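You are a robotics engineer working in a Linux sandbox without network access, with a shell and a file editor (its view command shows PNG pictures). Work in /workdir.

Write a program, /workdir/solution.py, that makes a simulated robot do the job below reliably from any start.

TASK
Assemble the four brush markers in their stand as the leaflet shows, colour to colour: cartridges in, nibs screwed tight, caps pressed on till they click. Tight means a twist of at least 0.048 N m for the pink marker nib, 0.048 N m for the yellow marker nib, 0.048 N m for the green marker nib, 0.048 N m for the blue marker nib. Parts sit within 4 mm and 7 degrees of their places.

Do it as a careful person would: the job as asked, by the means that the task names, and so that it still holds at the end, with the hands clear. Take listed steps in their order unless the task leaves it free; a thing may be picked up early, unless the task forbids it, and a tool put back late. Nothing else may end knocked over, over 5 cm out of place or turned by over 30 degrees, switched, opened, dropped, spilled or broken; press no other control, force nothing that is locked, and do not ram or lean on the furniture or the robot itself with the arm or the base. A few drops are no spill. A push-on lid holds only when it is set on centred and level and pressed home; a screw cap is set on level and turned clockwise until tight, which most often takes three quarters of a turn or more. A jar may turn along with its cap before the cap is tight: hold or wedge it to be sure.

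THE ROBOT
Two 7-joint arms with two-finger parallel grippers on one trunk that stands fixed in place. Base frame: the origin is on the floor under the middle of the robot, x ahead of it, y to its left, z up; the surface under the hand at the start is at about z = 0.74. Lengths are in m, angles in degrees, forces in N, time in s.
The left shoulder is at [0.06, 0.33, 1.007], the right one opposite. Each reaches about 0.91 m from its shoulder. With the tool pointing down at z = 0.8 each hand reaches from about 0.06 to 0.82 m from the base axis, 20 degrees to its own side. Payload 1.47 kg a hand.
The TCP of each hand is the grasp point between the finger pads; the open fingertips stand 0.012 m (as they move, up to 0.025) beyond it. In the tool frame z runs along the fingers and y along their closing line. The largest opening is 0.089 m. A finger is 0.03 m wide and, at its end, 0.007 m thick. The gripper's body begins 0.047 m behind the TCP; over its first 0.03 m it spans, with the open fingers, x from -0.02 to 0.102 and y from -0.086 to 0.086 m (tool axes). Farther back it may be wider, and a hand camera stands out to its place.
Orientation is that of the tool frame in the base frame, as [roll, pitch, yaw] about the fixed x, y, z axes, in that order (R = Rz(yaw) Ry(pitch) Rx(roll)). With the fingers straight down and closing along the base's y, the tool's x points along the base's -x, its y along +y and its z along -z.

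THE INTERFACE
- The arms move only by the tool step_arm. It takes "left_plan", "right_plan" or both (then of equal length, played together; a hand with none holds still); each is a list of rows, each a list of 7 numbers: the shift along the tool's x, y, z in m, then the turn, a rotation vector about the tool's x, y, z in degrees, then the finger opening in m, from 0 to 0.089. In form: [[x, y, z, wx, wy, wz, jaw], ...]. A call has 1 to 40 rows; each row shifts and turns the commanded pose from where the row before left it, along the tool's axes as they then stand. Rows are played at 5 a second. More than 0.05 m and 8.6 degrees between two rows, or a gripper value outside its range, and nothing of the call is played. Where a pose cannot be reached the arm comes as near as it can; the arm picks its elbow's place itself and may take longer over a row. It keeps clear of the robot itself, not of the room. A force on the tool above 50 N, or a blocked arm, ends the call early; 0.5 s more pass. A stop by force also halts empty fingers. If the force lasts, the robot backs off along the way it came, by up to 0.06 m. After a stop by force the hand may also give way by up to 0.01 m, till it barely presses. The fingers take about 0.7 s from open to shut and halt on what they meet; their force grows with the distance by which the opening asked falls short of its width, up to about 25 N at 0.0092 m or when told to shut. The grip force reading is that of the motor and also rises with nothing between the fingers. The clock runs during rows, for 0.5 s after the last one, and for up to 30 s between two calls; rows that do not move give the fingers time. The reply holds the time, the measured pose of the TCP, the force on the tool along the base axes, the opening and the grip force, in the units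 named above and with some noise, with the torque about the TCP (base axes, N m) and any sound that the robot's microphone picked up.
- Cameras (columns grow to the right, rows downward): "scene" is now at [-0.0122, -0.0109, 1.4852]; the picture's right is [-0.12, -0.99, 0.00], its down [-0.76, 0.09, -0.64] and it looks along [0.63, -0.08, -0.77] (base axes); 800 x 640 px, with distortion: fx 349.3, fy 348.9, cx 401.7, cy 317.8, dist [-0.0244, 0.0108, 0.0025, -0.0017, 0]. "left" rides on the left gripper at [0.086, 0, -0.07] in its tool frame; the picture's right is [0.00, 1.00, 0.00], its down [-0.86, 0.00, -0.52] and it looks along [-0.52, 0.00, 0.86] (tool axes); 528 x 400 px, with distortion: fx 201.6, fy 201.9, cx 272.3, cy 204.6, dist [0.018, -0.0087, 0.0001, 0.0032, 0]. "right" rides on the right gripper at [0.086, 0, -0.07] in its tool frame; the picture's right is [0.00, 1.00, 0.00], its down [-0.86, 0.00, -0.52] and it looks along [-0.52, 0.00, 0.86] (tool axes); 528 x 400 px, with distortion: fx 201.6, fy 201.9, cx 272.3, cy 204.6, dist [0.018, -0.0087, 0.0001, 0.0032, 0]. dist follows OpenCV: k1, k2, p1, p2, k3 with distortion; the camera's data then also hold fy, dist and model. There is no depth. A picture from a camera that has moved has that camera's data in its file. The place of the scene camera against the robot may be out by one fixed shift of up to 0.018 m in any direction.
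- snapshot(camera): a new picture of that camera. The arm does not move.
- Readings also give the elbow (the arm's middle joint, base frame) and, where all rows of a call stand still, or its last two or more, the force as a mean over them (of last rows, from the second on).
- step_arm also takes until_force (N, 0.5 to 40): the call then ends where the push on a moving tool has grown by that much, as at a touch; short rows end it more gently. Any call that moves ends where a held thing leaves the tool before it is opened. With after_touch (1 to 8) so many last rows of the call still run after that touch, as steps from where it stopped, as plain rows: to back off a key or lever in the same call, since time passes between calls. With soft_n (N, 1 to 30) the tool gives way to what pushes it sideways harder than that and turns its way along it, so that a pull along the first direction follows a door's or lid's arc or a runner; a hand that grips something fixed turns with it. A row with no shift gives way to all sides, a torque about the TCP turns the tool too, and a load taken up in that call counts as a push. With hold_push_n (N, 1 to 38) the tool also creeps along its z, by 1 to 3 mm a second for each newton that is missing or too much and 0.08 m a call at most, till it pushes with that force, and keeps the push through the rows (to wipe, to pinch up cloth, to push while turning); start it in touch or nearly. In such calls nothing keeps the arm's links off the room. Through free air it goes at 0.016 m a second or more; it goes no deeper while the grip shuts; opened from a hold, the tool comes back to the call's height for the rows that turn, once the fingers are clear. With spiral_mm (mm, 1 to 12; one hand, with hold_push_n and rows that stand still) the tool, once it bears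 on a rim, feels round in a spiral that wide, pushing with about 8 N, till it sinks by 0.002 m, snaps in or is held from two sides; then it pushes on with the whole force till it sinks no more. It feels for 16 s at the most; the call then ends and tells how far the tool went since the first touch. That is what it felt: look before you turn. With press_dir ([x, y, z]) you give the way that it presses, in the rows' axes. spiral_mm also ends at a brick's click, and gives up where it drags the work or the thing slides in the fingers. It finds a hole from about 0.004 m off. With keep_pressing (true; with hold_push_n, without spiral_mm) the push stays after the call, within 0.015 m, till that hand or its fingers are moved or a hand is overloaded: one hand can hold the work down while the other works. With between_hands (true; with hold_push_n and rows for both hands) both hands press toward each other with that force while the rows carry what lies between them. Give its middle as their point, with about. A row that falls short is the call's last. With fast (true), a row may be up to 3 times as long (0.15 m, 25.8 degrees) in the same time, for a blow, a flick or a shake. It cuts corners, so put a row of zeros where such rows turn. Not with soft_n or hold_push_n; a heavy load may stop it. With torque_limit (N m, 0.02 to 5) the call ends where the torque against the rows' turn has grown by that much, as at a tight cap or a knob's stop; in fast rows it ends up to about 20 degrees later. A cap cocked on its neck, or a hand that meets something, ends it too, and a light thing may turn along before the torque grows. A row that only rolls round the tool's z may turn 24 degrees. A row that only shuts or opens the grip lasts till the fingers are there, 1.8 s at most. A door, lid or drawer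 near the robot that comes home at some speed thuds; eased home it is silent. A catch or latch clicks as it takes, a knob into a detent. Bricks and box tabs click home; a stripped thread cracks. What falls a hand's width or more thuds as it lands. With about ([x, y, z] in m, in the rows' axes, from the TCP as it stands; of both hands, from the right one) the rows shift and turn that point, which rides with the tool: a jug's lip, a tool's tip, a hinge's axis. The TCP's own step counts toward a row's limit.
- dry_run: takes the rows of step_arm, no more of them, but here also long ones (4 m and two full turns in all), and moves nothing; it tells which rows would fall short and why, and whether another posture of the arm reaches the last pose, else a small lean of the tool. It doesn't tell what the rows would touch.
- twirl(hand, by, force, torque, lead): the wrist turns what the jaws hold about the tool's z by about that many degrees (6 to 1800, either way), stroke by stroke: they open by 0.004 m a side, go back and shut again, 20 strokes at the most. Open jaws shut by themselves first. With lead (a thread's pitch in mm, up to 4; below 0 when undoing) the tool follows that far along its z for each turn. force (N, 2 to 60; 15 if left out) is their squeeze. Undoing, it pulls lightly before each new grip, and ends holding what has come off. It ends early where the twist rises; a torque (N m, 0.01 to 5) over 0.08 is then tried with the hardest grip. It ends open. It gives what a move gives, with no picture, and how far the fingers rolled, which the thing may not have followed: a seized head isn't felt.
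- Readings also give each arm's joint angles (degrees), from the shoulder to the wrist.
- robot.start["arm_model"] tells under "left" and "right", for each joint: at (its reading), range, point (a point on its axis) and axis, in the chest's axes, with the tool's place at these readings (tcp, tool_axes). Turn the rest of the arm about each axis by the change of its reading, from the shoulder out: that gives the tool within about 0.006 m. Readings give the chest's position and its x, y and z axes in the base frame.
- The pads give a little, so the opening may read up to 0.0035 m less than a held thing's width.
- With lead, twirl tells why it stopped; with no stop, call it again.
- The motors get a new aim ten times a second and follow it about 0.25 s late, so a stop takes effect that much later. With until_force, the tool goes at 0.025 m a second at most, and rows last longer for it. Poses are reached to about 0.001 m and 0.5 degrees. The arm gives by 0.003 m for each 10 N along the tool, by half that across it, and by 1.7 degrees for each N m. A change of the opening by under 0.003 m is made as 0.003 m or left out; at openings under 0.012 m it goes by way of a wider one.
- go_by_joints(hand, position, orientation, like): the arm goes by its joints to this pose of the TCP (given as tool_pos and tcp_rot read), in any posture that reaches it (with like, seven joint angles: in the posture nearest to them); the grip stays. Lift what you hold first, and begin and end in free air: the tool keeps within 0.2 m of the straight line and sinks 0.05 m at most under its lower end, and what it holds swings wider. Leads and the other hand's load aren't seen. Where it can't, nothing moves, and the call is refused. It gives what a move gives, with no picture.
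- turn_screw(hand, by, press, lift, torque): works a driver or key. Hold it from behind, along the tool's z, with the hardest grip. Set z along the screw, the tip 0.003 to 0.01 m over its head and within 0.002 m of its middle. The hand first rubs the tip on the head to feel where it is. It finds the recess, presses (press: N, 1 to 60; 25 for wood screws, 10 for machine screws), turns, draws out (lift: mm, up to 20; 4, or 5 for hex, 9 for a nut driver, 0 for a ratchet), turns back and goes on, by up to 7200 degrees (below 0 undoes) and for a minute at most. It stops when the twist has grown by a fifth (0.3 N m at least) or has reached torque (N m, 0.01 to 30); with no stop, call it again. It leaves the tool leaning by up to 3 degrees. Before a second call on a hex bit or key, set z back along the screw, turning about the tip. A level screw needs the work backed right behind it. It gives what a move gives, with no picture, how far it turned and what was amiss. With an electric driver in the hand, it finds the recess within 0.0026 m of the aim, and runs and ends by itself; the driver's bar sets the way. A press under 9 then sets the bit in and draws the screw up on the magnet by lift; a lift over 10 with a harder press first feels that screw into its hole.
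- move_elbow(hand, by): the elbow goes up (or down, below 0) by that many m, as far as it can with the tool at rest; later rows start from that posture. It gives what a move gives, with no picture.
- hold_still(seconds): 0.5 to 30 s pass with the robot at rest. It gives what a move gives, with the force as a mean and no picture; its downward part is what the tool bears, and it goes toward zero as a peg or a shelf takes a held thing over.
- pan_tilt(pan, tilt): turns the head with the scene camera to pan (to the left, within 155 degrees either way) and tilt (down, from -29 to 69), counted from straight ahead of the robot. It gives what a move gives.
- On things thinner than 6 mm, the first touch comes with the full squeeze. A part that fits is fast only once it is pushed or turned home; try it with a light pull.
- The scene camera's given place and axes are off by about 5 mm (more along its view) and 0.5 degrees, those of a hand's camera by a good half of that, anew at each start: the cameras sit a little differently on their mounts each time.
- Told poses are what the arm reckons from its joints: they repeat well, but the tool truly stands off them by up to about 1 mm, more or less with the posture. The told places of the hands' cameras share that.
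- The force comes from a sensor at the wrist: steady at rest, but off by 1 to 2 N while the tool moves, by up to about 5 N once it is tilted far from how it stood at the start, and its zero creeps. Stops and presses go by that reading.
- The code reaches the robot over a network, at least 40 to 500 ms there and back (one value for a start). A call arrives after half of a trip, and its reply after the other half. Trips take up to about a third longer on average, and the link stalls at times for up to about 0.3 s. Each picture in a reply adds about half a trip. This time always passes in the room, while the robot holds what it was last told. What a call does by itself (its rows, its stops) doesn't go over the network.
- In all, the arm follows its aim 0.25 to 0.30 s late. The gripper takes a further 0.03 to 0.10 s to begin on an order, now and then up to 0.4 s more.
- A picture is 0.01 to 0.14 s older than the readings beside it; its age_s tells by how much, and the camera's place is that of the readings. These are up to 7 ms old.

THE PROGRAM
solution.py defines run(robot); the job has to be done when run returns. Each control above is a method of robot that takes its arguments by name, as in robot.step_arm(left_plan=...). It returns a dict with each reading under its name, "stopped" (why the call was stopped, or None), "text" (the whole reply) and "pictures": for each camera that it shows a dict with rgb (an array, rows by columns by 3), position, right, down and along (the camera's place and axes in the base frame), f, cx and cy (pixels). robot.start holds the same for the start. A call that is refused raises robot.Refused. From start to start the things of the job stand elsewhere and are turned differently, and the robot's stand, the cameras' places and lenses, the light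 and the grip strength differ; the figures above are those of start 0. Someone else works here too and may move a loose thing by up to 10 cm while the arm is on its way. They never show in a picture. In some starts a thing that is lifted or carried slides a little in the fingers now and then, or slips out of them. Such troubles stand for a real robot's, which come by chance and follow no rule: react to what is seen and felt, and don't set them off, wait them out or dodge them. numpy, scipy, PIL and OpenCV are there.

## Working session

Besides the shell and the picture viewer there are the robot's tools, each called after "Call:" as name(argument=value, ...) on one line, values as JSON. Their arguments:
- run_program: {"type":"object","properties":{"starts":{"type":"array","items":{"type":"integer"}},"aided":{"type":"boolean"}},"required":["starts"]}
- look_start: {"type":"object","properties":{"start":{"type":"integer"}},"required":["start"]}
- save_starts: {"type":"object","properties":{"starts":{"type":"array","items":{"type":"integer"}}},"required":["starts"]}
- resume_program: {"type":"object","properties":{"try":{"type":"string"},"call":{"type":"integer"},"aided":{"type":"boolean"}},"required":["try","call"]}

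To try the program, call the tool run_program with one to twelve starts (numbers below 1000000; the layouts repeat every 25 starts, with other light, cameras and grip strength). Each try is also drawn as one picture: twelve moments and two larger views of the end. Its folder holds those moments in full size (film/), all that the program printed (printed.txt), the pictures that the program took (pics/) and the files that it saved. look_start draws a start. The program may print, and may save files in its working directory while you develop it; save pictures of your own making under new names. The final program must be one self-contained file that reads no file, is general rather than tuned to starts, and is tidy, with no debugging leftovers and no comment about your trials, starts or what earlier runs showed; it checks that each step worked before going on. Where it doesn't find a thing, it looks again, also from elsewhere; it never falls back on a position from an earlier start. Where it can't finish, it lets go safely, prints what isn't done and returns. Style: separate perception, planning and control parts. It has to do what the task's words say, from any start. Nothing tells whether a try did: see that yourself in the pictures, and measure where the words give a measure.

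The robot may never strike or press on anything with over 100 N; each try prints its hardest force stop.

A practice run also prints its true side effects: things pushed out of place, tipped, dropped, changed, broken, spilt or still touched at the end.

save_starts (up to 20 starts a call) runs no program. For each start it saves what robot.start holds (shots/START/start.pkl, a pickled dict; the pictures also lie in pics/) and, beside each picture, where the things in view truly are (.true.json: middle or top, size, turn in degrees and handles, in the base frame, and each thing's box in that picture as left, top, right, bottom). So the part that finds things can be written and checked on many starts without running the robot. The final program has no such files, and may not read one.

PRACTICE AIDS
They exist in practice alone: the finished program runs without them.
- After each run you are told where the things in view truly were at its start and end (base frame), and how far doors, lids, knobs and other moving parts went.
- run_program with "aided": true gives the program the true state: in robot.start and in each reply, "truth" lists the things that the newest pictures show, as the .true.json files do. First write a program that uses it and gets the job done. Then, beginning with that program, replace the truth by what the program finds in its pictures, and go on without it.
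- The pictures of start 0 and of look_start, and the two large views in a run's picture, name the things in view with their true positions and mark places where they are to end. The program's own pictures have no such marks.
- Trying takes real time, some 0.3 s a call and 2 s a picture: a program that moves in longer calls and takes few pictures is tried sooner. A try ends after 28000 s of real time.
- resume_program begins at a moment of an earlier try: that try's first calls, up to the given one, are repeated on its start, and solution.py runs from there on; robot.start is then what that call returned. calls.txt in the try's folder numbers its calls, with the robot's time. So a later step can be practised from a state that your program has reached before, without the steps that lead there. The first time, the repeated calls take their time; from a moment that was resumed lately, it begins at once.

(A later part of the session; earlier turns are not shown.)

```bash
cd /workdir; cat src/10_model.py src/20_perception.py
```

```text
"""Assemble four brush markers in their stand: barrels, cartridges, nibs, caps.

The file has four parts: the shapes of the things and of the hand, perception,
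planning and control. Lengths are in metres and angles in degrees; a pose is a
4 x 4 matrix in the base frame.
"""
import functools
import itertools
from dataclasses import dataclass, field, replace

import cv2
import numpy as np
from scipy import ndimage
from scipy.spatial.transform import Rotation

# =============================================================================
# Geometry and shapes
# =============================================================================

MM = 0.001
UP = np.array([0.0, 0.0, 1.0])
HANDS = ("left", "right")
COLOURS = ("pink", "yellow", "green", "blue")

TABLE_Z = 0.74
STAND_SIZE = np.array([260, 96, 38]) * MM
STAND_TOP = TABLE_Z + STAND_SIZE[2]
HOLE_FLOOR = STAND_TOP - 26 * MM
HOLE_RADIUS = 10.25 * MM
HOLE_PITCH = 64 * MM
HOLE_BEHIND_MIDDLE = 8 * MM
LABEL_BEFORE_HOLE = 40.5 * MM


class Setback(Exception):
    """A step did not work out; the job may try it again."""


def unit(v):
    v = np.asarray(v, float)
    return v / np.linalg.norm(v, axis=-1, keepdims=True)


def dot(a, b):
    return np.sum(a * b, axis=-1)


def heading(azimuth):
    a = np.radians(azimuth)
    return np.stack([np.cos(a), np.sin(a), np.zeros_like(a)], axis=-1)


def azimuth_of(v):
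    return np.degrees(np.arctan2(v[..., 1], v[..., 0]))


def angle_between(a, b):
    return np.degrees(np.arccos(np.clip(dot(unit(a), unit(b)), -1, 1)))


def turn(vector):
    """Rotation matrix of a rotation vector."""
    return Rotation.from_rotvec(vector, degrees=True).as_matrix()


def frame(z, x):
    """Axes with the given z, and with x as near to the given one as can be."""
    z, x = np.broadcast_arrays(unit(z), np.asarray(x, float))
    x = unit(x - z * dot(x, z)[..., None])
    return np.stack([x, np.cross(z, x), z], axis=-1)


def leaning(azimuth, tilt):
    """Tool axes with the fingers tilted from straight down toward an azimuth, camera uppermost."""
    out, t = heading(azimuth), np.radians(tilt)[..., None]
    return frame(out * np.sin(t) - UP * np.cos(t), out * np.cos(t) + UP * np.sin(t))


def make_pose(position, axes=np.eye(3)):
    position, axes = np.asarray(position, float), np.asarray(axes, float)
    pose = np.zeros(np.broadcast_shapes(position.shape[:-1], axes.shape[:-2]) + (4, 4))
    pose[..., :3, :3], pose[..., :3, 3], pose[..., 3, 3] = axes, position, 1
    return pose


def shifted(pose, vector):
    return make_pose(pose[..., :3, 3] + vector, pose[..., :3, :3])


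def transform(pose, points):
    """Points (n, 3) given in the frame of one pose or of many, in the outer frame."""
    return points @ np.swapaxes(pose[..., :3, :3], -1, -2) + pose[..., None, :3, 3]


class Box:
    def __init__(self, pose, size):
        self.pose, self.half = pose, np.asarray(size, float) / 2
        self.centre, self.bound = pose[:3, 3], np.linalg.norm(self.half)

    @classmethod
    def between(cls, low, high):
        low, high = np.asarray(low, float), np.asarray(high, float)
        return cls(make_pose((low + high) / 2), np.abs(high - low))

    def placed(self, pose):
        return Box(pose @ self.pose, 2 * self.half)

    def distance(self, points):
        out = np.abs((points - self.centre) @ self.pose[:3, :3]) - self.half
        return np.linalg.norm(np.maximum(out, 0), axis=-1) + np.minimum(out.max(axis=-1), 0)

    def skin(self, spacing):
        """Points on the faces, no farther apart than the spacing."""
        ticks = [np.linspace(-1, 1, int(np.ceil(2 * h / spacing)) + 1) for h in self.half]
        grid = np.array(list(itertools.product(*ticks)))
        return transform(self.pose, grid[np.abs(grid).max(axis=1) == 1] * self.half)


class Rod:
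    def __init__(self, start, end, radius):
        self.centre, self.axis = (start + end) / 2, unit(end - start)
        self.half, self.radius = np.linalg.norm(end - start) / 2, radius
        self.bound = np.hypot(self.half, radius)

    def distance(self, points):
        v = points - self.centre
        along = v @ self.axis
        across = np.sqrt(np.maximum(dot(v, v) - along ** 2, 0)) - self.radius
        along = np.abs(along) - self.half
        outside = np.hypot(np.maximum(along, 0), np.maximum(across, 0))
        return outside + np.minimum(np.maximum(along, across), 0)


class Ball:
    def __init__(self, centre, radius):
        self.centre, self.bound = centre, radius

    def distance(self, points):
        return np.linalg.norm(points - self.centre, axis=-1) - self.bound


@dataclass(frozen=True, eq=False)
class Kind:
    """A kind of part: a solid of revolution. Stations count from the end that goes in first."""
    name: str
    sections: np.ndarray    # rows of (first station, last station, first radius, last radius)
    band: tuple             # stations of the ring or label that is not of the part's colour
    grip: tuple             # stations between which the fingers may take it
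    seat: float             # height of its foot in the finished marker
    mouth: float            # height of its foot where it begins to go in

    @property
    def length(self):
        return self.sections[-1, 1]

    @property
    def radius(self):
        return self.sections[0, 2]

    def radius_at(self, stations):
        return np.interp(stations, self.sections[:, :2].ravel(), self.sections[:, 2:].ravel())


def define_kind(name, sections, band, grip, seat, mouth):
    return Kind(name, np.array(sections) * MM, tuple(np.array(band) * MM), tuple(np.array(grip) * MM),
                HOLE_FLOOR + seat * MM, HOLE_FLOOR + mouth * MM)


BARREL = define_kind("barrel", [(0, 75, 9.75, 9.75), (75, 83, 7.5, 7.5)],
                     band=(50, 68), grip=(0, 75), seat=0, mouth=26)
CARTRIDGE = define_kind("cartridge", [(0, 62, 5.25, 5.25)],
                        band=(52, 57), grip=(0, 62), seat=36, mouth=83)
NIB = define_kind("nib", [(0, 26, 9.75, 9.75), (26, 34, 6.75, 6.75), (34, 41, 6.75, 3.5),
                          (41, 47, 3.3, 3.2), (47, 59, 3.2, 0.5)],
                  band=(41, 44.5), grip=(0, 26), seat=76, mouth=83)
CAP = define_kind("cap", [(0, 43, 9.9, 9.25)],
                  band=(2, 5), grip=(0, 43), seat=102, mouth=110)
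KINDS = (BARREL, CARTRIDGE, NIB, CAP)


@dataclass(frozen=True, eq=False)
class Part:
    kind: Kind
    colour: str
    foot: np.ndarray
    axis: np.ndarray

    def __str__(self):
        return f"{self.colour} {self.kind.name}"

    def at(self, stations):
        return self.foot + np.multiply.outer(stations, self.axis)

    @property
    def middle(self):
        return self.at(self.kind.length / 2)

    @property
    def tilt(self):
        return angle_between(self.axis, UP)

    @property
    def lowest(self):
        sink = self.kind.sections[:, 2:].ravel() * np.sqrt(max(0.0, 1 - self.axis[2] ** 2))
        return (self.at(self.kind.sections[:, :2].ravel())[:, 2] - sink).min()

    def placed(self, pose):
        return replace(self, foot=pose[:3, :3] @ self.foot + pose[:3, 3], axis=pose[:3, :3] @ self.axis)

    def solids(self):
        return [Rod(self.at(s0), self.at(s1), max(r0, r1)) for s0, s1, r0, r1 in self.kind.sections]


@dataclass(eq=False)
class Stand:
    """The stand. Its x runs along the row of holes and its y from the labels to the holes."""
    pose: np.ndarray    # of the middle of the row of holes, on the top face
    order: tuple        # the colours of the labels along x

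    def hole(self, colour):
        return self.pose[:3, 3] + self.pose[:3, 0] * HOLE_PITCH * (self.order.index(colour) - 1.5)

    def label(self, colour):
        return self.hole(colour) - self.pose[:3, 1] * LABEL_BEFORE_HOLE

    def solid(self):
        return Box(self.pose @ make_pose([0, -HOLE_BEHIND_MIDDLE, -STAND_SIZE[2] / 2]), STAND_SIZE)


# The hand, in the tool frame.
JAW_OPEN = 0.089
PAD_HALF_WIDTH = 15.2 * MM
PAD_LENGTH = 39 * MM
CAMERA_POSE = make_pose([0.086, 0, -0.07], frame([-0.517, 0, 0.856], [0, 1, 0]))


def fingertip(jaw):
    """How far the fingertips stand beyond the TCP; they swing on 55 mm links."""
    return (55 * np.sqrt(1 - (jaw / 0.110 - 0.149) ** 2) - 30.8) * MM


def finger_boxes(jaw):
    """Per finger: its tip, its pad and the linkage behind, which widens in steps."""
    tip = fingertip(jaw) / MM
    steps = [(15.2, 0, 7, tip, tip - 19), (15.2, 0, 8.5, tip - 19, tip - 39), (17, 2, 26, tip - 39, tip - 50),
             (18, 4, 36, tip - 50, tip - 58), (19, 4, 44, tip - 58, -95)]
    return [[Box.between(np.array([-x, side * (jaw / MM / 2 + y0), z0]) * MM,
                         np.array([x, side * (jaw / MM / 2 + y1), z1]) * MM) for side in (-1, 1)]
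            for x, y0, y1, z0, z1 in steps]


PALM = Box.between(np.array([-22, -52, -47]) * MM, np.array([34, 52, -100]) * MM)
MOTOR = Box.between(np.array([-39, -52, -100]) * MM, np.array([39, 52, -150]) * MM)
CAMERA_BODY = Box.between(np.array([72, -14, -62]) * MM, np.array([103, 14, -95]) * MM)
CAMERA_STALK = Box.between(np.array([34, -8, -85]) * MM, np.array([80, 8, -120]) * MM)


def hand_boxes(jaw):
    return [box for pair in finger_boxes(jaw) for box in pair] + [PALM, MOTOR, CAMERA_BODY, CAMERA_STALK]
# =============================================================================
# Perception
# =============================================================================

TABLE_CHROMA = np.array([-0.15, 0.0, -0.11])    # log of red, green and blue over green, in white light


def camera_pose(picture):
    return make_pose(picture["position"], frame(picture["along"], picture["right"]))


class View:
    """A white-balanced picture with the pose of its camera."""

    def __init__(self, picture, pose, gains=1.0):
        self.pose, self.origin = pose, pose[:3, 3]
        self.rgb = picture["rgb"].astype(np.float32) * np.float32(gains)
        self.focus = np.array([picture["f"], picture.get("fy", picture["f"])])
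        self.middle = np.array([picture["cx"], picture["cy"]])
        self.distortion = np.array(picture.get("dist", np.zeros(5)), float)
        self.clear = np.ones(self.rgb.shape[:2], np.uint8)    # zero where the robot's own hand is in the way
        self.maps = {}

    def project(self, points):
        local = (points - self.origin) @ self.pose[:3, :3]
        depth = np.maximum(local[..., 2], 0.01)
        x, y = np.clip(local[..., 0] / depth, -2, 2), np.clip(local[..., 1] / depth, -2, 2)
        k1, k2, p1, p2, k3 = self.distortion
        r2 = x * x + y * y
        radial = 1 + r2 * (k1 + np.minimum(r2, 3) * (k2 + r2 * k3))
        bent = np.stack([x * radial + 2 * p1 * x * y + p2 * (r2 + 2 * x * x),
                         y * radial + 2 * p2 * x * y + p1 * (r2 + 2 * y * y)], axis=-1)
        return bent * self.focus + self.middle

    def on_plane(self, pixels, height):
        """Where the rays through the pixels meet a level plane."""
        straight = (np.reshape(pixels, (-1, 1, 2)) - self.middle) / self.focus
        straight = cv2.undistortPoints(straight, np.eye(3), self.distortion).reshape(-1, 2)
        rays = np.column_stack([straight, np.ones(len(straight))]) @ self.pose[:3, :3].T
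        return self.origin + rays * ((height - self.origin[2]) / np.minimum(rays[:, 2:], -1e-3))

    def chroma(self):
        """Log of red over green and of blue over green, which shade does not change."""
        logs = np.log(cv2.GaussianBlur(self.rgb, (0, 0), 0.6) + 5)
        return logs[..., 0] - logs[..., 1], logs[..., 2] - logs[..., 1]


def sample(image, pixels):
    """Bilinear values of an image at pixels of any shape; zero outside it."""
    return ndimage.map_coordinates(image, [pixels[..., 1], pixels[..., 0]], order=1, output=np.float32)


def white_balance(picture):
    """Gains that give the table top, the greenest large surface in view, its own colour."""
    small = cv2.resize(picture["rgb"], None, fx=0.25, fy=0.25, interpolation=cv2.INTER_AREA).reshape(-1, 3)
    small = small[(small.min(axis=1) > 35) & (small.max(axis=1) < 240)]
    logs = np.log(small.astype(float))
    logs -= logs[:, 1:2]
    greenness = -logs[:, 0] - 0.3 * logs[:, 2]
    low, high = np.percentile(greenness, [88, 97])
    return np.exp(TABLE_CHROMA - np.median(logs[(greenness >= low) & (greenness <= high)], axis=0))


# --- Fitting the outline of a rigid body to edges ----------------------------

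def circle(radius, height=0.0, count=32):
    return heading(np.arange(count) * 360 / count) * radius + UP * height


def outline(view, pieces, spacing=1.5):
    """Points round the silhouette of convex pieces, each given by its corners, with outward image normals."""
    hulls = []
    for corners in pieces:
        pixels = view.project(corners)
        order = cv2.convexHull(pixels.astype(np.float32), returnPoints=False).ravel()
        sides = np.roll(pixels[order], -1, axis=0) - pixels[order]
        lengths = np.linalg.norm(sides, axis=1) + 1e-9
        hulls.append((corners[order], pixels[order], sides[:, ::-1] * [1, -1] / lengths[:, None], lengths))
    all_points, all_normals = [], []
    for hull in hulls:
        corners, _, normals, lengths = hull
        ends = np.cumsum(lengths)
        steps = np.arange(spacing / 2, ends[-1], max(spacing, ends[-1] / 400))
        side = np.searchsorted(ends, steps)
        back = ((ends[side] - steps) / lengths[side])[:, None]
        points = corners[side] * back + np.roll(corners, -1, axis=0)[side] * (1 - back)
        beyond = view.project(points) + normals[side]
        outer = np.ones(len(points), bool)
        for other in hulls:
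            if other is not hull:
                outer &= (beyond @ other[2].T - dot(other[1], other[2])).max(axis=1) > 0.3
        all_points.append(points[outer])
        all_normals.append(normals[side][outer])
    return np.vstack(all_points), np.vstack(all_normals)


def find_edges(image, pixels, normals, reach):
    """Offset along each normal at which the image falls most steeply, and by how much per pixel."""
    offsets = np.arange(-reach - 1, reach + 1.01, 0.5)
    profiles = sample(image, pixels[:, None] + offsets[:, None] * normals[:, None])
    falls = ndimage.convolve1d(profiles[:, :-2] - profiles[:, 2:], [0.25, 0.5, 0.25], axis=1, mode="nearest")
    offsets = offsets[1:-1]
    best = 1 + np.argmax((falls * np.exp(-0.5 * (offsets / (1.3 * reach)) ** 2))[:, 1:-1], axis=1)
    before, peak, after = (falls[np.arange(len(best)), best + k] for k in (-1, 0, 1))
    between = 0.5 * (after - before) / np.maximum(2 * peak - before - after, 1e-6)
    return offsets[best] + 0.5 * np.clip(between, -1, 1), np.where(np.abs(between) <= 1, peak, 0)


@dataclass(eq=False)
class Fit:
    pose: np.ndarray
    found: int      # points of the outline at which an edge lies
    expected: int   # points of the outline that are in view

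    @property
    def support(self):
        return self.found / max(self.expected, 1)


def fit_outline(views, body, pose, spread, reaches=(5, 3, 2, 2)):
    """Move a body from a guessed pose until its outline lies on edges in the views.

    The spread says how far the guess may be out: three shifts in mm and three turns, in the body's axes.
    Blur makes all edges seem a little too far in or out; that is fitted along with the pose.
    """
    scale = np.array([MM] * 3 + [np.radians(1)] * 3)
    stiffness = 1 / np.array([*spread, 0.3]) ** 2
    moved = np.zeros(7)
    for reach in reaches:
        slopes, offsets, expected = [], [], 0
        for view in views:
            points, normals = outline(view, [transform(pose, piece) for piece in body.pieces])
            local = (points - pose[:3, 3]) @ pose[:3, :3]
            pixels = view.project(points)
            seen = body.shows(view, local, pixels, normals) & (sample(view.clear, pixels) > 0.99)
            points, normals, local, pixels = points[seen], normals[seen], local[seen], pixels[seen]
            offset, fall = find_edges(body.image(view), pixels, normals, reach)
            real = body.is_edge(view, pixels + offset[:, None] * normals, normals, fall)
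            nudged = view.project(points[:, None] + 1e-4 * pose[:3, :3].T)
            push = dot(nudged - pixels[:, None], normals[:, None]) / 1e-4
            slope = np.column_stack([np.hstack([push, np.cross(local, push)]) * scale, np.ones(len(push))])
            slopes.append(slope[real])
            offsets.append(offset[real])
            expected += len(points)
        slopes, offsets = np.vstack(slopes), np.concatenate(offsets) - moved[6]
        step = np.zeros(7)
        for tolerance in (reach, reach / 2, reach / 3, reach / 4):
            weights = 1 / (1 + ((offsets - slopes @ step) / tolerance) ** 2) ** 2
            step = np.linalg.solve(slopes.T @ (slopes * weights[:, None]) + np.diag(stiffness),
                                   slopes.T @ (offsets * weights) - stiffness * moved)
        pose = pose @ make_pose(step[:3] * MM, turn(step[3:6]))
        moved += step
    return Fit(pose, int(np.sum(np.abs(offsets - slopes @ step) < 0.9)), expected)


class Body:
    """What fit_outline needs: convex pieces, and a mix of red, green and blue that is high on them."""
    pieces, mix, least_fall = (), (0, 0, 0), 5

    def image(self, view):
        if self.mix not in view.maps:
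            view.maps[self.mix] = view.rgb @ np.float32(self.mix)
        return view.maps[self.mix]

    def shows(self, view, points, pixels, normals):
        return np.ones(len(points), bool)

    def is_edge(self, view, pixels, normals, falls):
        return falls > self.least_fall


class Holes(Body):
    """The stand's holes, at the lower rim of their chamfer."""
    pieces = [circle(HOLE_RADIUS, -1.5 * MM) + [HOLE_PITCH * (k - 1.5), 0, 0] for k in range(4)]
    mix, least_fall = (-1, 0, 0.4), 8


class Fingers(Body):
    """The open fingers in the frame of the hand's camera as it should sit."""
    mix, least_fall = (-0.33, -0.34, -0.33), 10

    def __init__(self, width):
        self.corner = np.array([0, width / 2, fingertip(width)])
        layers = [((15.1, -15.1), (0.0, 1.0), (-0.3, -39)), ((15.1, -15.1), (2.0, 6.7), (-1.7, -39))]
        self.pieces = [transform(np.linalg.inv(CAMERA_POSE),
                                 (self.corner + np.array(list(itertools.product(*layer))) * MM) * [1, side, 1])
                       for layer in layers for side in (-1, 1)]

    def shows(self, view, points, pixels, normals):
        points = transform(CAMERA_POSE, points)
        points[:, 1] = np.abs(points[:, 1])
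        x, y, z = (points - self.corner).T / MM
        pad_without_corners = (y < 0.01) & (z > -30) & ((np.abs(x) < 11) | (z < -5))
        return pad_without_corners | ((y > 2.6) & (z > -17))


def find_camera_mount(pictures, width):
    """The true pose of a hand's camera in the tool frame, from where it sees the fingers; or None."""
    views, fingers = [View(picture, CAMERA_POSE) for picture in pictures], Fingers(width)
    rough = fit_outline(views, fingers, CAMERA_POSE, [8, 8, 8, 0.01, 0.01, 0.01], (16, 10, 5, 3))
    fit = fit_outline(views, fingers, rough.pose, [3, 3, 3, 0.3, 0.3, 0.3], (3, 2, 2))
    return CAMERA_POSE @ np.linalg.inv(fit.pose) @ CAMERA_POSE if fit.support > 0.6 else None


def hull_mask(view, pieces, margin):
    """The pixels that convex pieces cover, with a margin in pixels."""
    mask = np.zeros(view.clear.shape, np.uint8)
    for corners in pieces:
        cv2.fillConvexPoly(mask, cv2.convexHull(np.int32(view.project(corners) * 8)), 1, shift=3)
    return cv2.dilate(mask, cv2.getStructuringElement(cv2.MORPH_ELLIPSE, (2 * margin + 1,) * 2)) > 0


def hand_view(picture, tool, mount, gains, width):
    """A view of a hand's camera, with the hand itself masked out."""
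    view = View(picture, tool @ mount, gains)
    boxes = [box for pair in finger_boxes(width) for box in pair] + [PALM]
    view.clear[hull_mask(view, [box.placed(tool).skin(1.0) for box in boxes], 2)] = 0
    return view


# --- Parts -------------------------------------------------------------------

# For each colour: a mix that is high on it and about nought on the room, and the
# limits a * red chroma + b * blue chroma > c within which a pixel counts as of that colour.
PAINTS = {
    "pink": ((0.35, -1.0, 0.65), [(1, 0, 0.22), (-0.3, 1, 0.0)]),
    "yellow": ((0.25, 0.55, -1.1), [(0, -1, 0.47), (-1.6, -1, 0.3), (1, 0, -0.15)]),
    "green": ((-0.9, 0.9, -0.1), [(-1, 0, 0.29), (0.3, -1, 0.1)]),
    "blue": ((-0.4, -0.6, 1.0), [(0, 1, 0.18), (-1, 0, -0.06)]),
}
LYING_LEVELS = np.array([0, 10, 20, 38]) * MM
STANDING_LEVELS = np.array([0, 5, 10, 15, 20, 38]) * MM
SOCKET_DEPTH = 17 * MM


def paint(view, colour):
    """For each pixel, from 0 to 1, how surely it is of the colour."""
    if colour not in view.maps:
        red, blue = view.chroma
        margin = np.minimum.reduce([a * red + b * blue - c for a, b, c in PAINTS[colour][1]])
        view.maps[colour] = np.clip(0.5 + margin / 0.12, 0, 1).astype(np.float32)
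    return view.maps[colour]


def blobs(mask, least_area):
    """The pixels (column, row) of each connected patch."""
    _, labels, stats, _ = cv2.connectedComponentsWithStats(np.uint8(mask))
    return [np.argwhere(labels[y:y + h, x:x + w] == k)[:, ::-1] + (x, y)
            for k, (x, y, w, h, area) in enumerate(stats) if k and area >= least_area]


class PartBody(Body):
    """A part, with its middle as the origin and its axis as z. So much of its foot may be sunk out of sight."""

    def __init__(self, kind, colour, sunk=0.0):
        self.kind, self.colour, self.sunk, self.mix = kind, colour, sunk, PAINTS[colour][0]
        self.pieces = [np.vstack([circle(r0, max(s0, sunk)), circle(r1, s1)]) - UP * kind.length / 2
                       for s0, s1, r0, r1 in kind.sections]

    def is_painted(self, stations):
        return (stations > self.sunk + MM if self.sunk else True) & (
            (stations < self.kind.band[0] - 0.7 * MM) | (stations > self.kind.band[1] + 0.7 * MM))

    def shows(self, view, points, pixels, normals):
        return self.is_painted(points[:, 2] + self.kind.length / 2)

    def is_edge(self, view, pixels, normals, falls):
        inside, outside = (sample(paint(view, self.colour), pixels + k * normals) for k in (-1.3, 2.5))
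        return (falls > 4) & (inside > 0.3) & (outside < 0.6)

    def agreement(self, views, middles, axes):
        """For many poses: the share of points inside that have the colour, and that of points just outside."""
        kind = self.kind
        stations = np.linspace(self.sunk + 2 * MM, kind.length - 3 * MM, 11)
        stations = stations[self.is_painted(stations)]
        radii = kind.radius_at(stations)[:, None]
        centres = middles[:, None] + (stations - kind.length / 2)[:, None] * axes[:, None]
        sums = np.zeros((2, 2, len(middles)))
        for view in views:
            sight = unit(middles - view.origin)
            across = unit(np.cross(axes, sight) + 1e-9)
            along = np.cross(sight, across)
            end_on = np.abs(dot(axes, sight))[:, None]
            inner = [centres + k * radii * across[:, None] for k in (-0.65, 0, 0.65)]
            outer = [centres + k * (radii + 3 * MM) * across[:, None] for k in (-1, 1)]
            for end, sign in ((0, -1), (kind.length, 1)):
                beyond = middles + (end - kind.length / 2) * axes + sign * along * (kind.radius_at(end) * end_on + 3 * MM)
                outer += [beyond[:, None]] * 3
            for row, points in enumerate((inner, outer)):
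                pixels = np.rint(view.project(np.hstack(points))).astype(int)
                columns, rows = np.moveaxis(np.clip(pixels, 0, np.array(view.clear.shape[::-1]) - 1), -1, 0)
                seen = view.clear[rows, columns] * (pixels[..., 0] == columns) * (pixels[..., 1] == rows)
                sums[row] += (paint(view, self.colour)[rows, columns] * seen).sum(axis=1), seen.sum(axis=1)
        least_seen = 1.6 * len(stations) * min(len(views), 2)
        return sums[0, 0] / np.maximum(sums[0, 1], least_seen), sums[1, 0] / np.maximum(sums[1, 1], 1)


def band_evidence(views, part):
    """Above nought where the part's ring and its open end are seen where they should be, not at the other end."""
    kind, votes, weights = part.kind, [], []
    band = np.linspace(*kind.band, 5)[1:-1]
    stations = np.concatenate([band, kind.length - band, np.linspace(0.3, 0.7, 5) * kind.length])
    for view in views:
        toward = unit(view.origin - part.middle)
        facing = toward @ part.axis
        sides = np.array([unit(toward - facing * part.axis) @ turn(part.axis * a) for a in (-35, 0, 35)])
        pixels = view.project(part.at(stations) + kind.radius_at(stations)[:, None] * sides[:, None])
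        if sample(view.clear, pixels).min() < 1:
            continue
        chroma = np.stack([sample(channel, pixels) for channel in view.chroma], axis=-1)
        odd = np.linalg.norm(chroma[:, :6] - np.median(chroma[:, 6:], axis=1, keepdims=True), axis=-1)
        votes.append(odd[:, :3].mean() - odd[:, 3:].mean())
        weights.append(1 - facing ** 2)
        if kind is CAP and abs(facing) > 0.5:
            light = view.rgb.max(axis=2)
            end = part.at(0.0 if facing < 0 else kind.length)
            inner, rim = (np.mean(sample(light, view.project(end + r * sides))) for r in (2 * MM, 9 * MM))
            votes.append(np.sign(facing) * np.clip(inner / (rim + 1) - 0.7, -0.4, 0.4) * 2)
            weights.append(facing ** 2)
    return np.average(votes, weights=weights) if votes else 0.0


@dataclass(eq=False)
class Sighting:
    part: Part
    quality: float      # from 0 to 1: how well outline and colour agree with the pictures
    weight: float       # how much of the pictures it explains


def measure_part(views, guess, spread, sunk=0.0, reaches=(5, 3, 2, 2), across=UP):
    """Refine a part's pose. The spread's z is along the part and its x as near as can be to `across`."""
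    body = PartBody(guess.kind, guess.colour, sunk)
    axes = frame(guess.axis, across + np.array([1e-3, 0, 0]))
    fit = fit_outline(views, body, make_pose(guess.middle, axes), spread, reaches)
    middle, axis = fit.pose[:3, 3], fit.pose[:3, 2]
    inside, _ = body.agreement(views, middle[None], axis[None])
    part = replace(guess, foot=middle - axis * guess.kind.length / 2, axis=axis)
    quality = fit.support * min(1.0, inside[0] / 0.9)
    return Sighting(part, quality, quality ** 2 * fit.found * (1 + np.clip(band_evidence(views, part), -0.5, 0.5)))


def sunk_length(kind, axis):
    return SOCKET_DEPTH if kind in (BARREL, CARTRIDGE) and axis[2] > 0.9 else 0.0


def guesses(views, view, pixels, kind, colour):
    """The poses, lying or standing, that best explain a patch of pixels in a view."""
    pixels = pixels[np.linspace(0, len(pixels) - 1, min(len(pixels), 70)).astype(int)].astype(float)
    families = [(heading(np.arange(0, 360, 15)), LYING_LEVELS + kind.radius),
                (UP[None], STANDING_LEVELS + kind.length / 2), (-UP[None], STANDING_LEVELS + kind.length / 2)]
    for directions, heights in families:
        middles = np.vstack([view.on_plane(pixels, TABLE_Z + height) for height in heights])
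        middles, axes = np.repeat(middles, len(directions), axis=0), np.tile(directions, (len(middles), 1))
        inside, outside = PartBody(kind, colour, sunk_length(kind, axes[0])).agreement(views, middles, axes)
        score = inside - 0.7 * outside
        for _ in range(2 if len(directions) > 1 else 1):
            best = np.argmax(score)
            if score[best] > 0.45:
                yield Part(kind, colour, middles[best] - axes[best] * kind.length / 2, axes[best])
            score[(axes @ axes[best] > 0.7) & (np.linalg.norm(middles - middles[best], axis=1) < 20 * MM)] = 0


def overlap(a, b):
    """Whether two parts would have to share the same space."""
    points = a.at(np.linspace(0.15, 0.85, 7) * a.kind.length)
    return min(solid.distance(points).min() for solid in b.solids()) < 0


def find_parts(views, colour, kinds, is_plausible):
    """The loose parts of a colour that two or more views show, one of each kind at most."""
    sightings = []
    for view in views:
        unexplained = (paint(view, colour) > 0.5) & (view.clear > 0)
        for sighting in sightings:
            if sighting.quality > 0.8:
                unexplained &= ~hull_mask(view, part_pieces(sighting.part), 2)
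        closed = cv2.morphologyEx(np.uint8(unexplained), cv2.MORPH_CLOSE, np.ones((5, 5), np.uint8))
        for pixels in blobs(closed, 50):
            if not is_plausible(view.on_plane(pixels.mean(axis=0), TABLE_Z + 20 * MM)[0]):
                continue
            for kind in kinds:
                for guess in guesses(views, view, pixels, kind, colour):
                    sighting = measure_part(views, guess, [6, 6, 6, 12, 12, 1], sunk_length(kind, guess.axis), (6, 4, 3, 2, 2))
                    if sighting.quality > 0.55 and sighting.part.lowest > TABLE_Z - 5 * MM:
                        sightings.append(sighting)
    chosen = []
    for sighting in sorted(sightings, key=lambda s: -s.weight):
        part = sighting.part
        if not any(o.part.kind is part.kind or overlap(o.part, part) or overlap(part, o.part) for o in chosen):
            chosen.append(sighting)
    return chosen


def part_pieces(part):
    pose = make_pose(part.middle, frame(part.axis, part.axis[[1, 2, 0]] * [1, -1, 1] + 1e-3))
    return [transform(pose, piece) for piece in PartBody(part.kind, part.colour).pieces]
```

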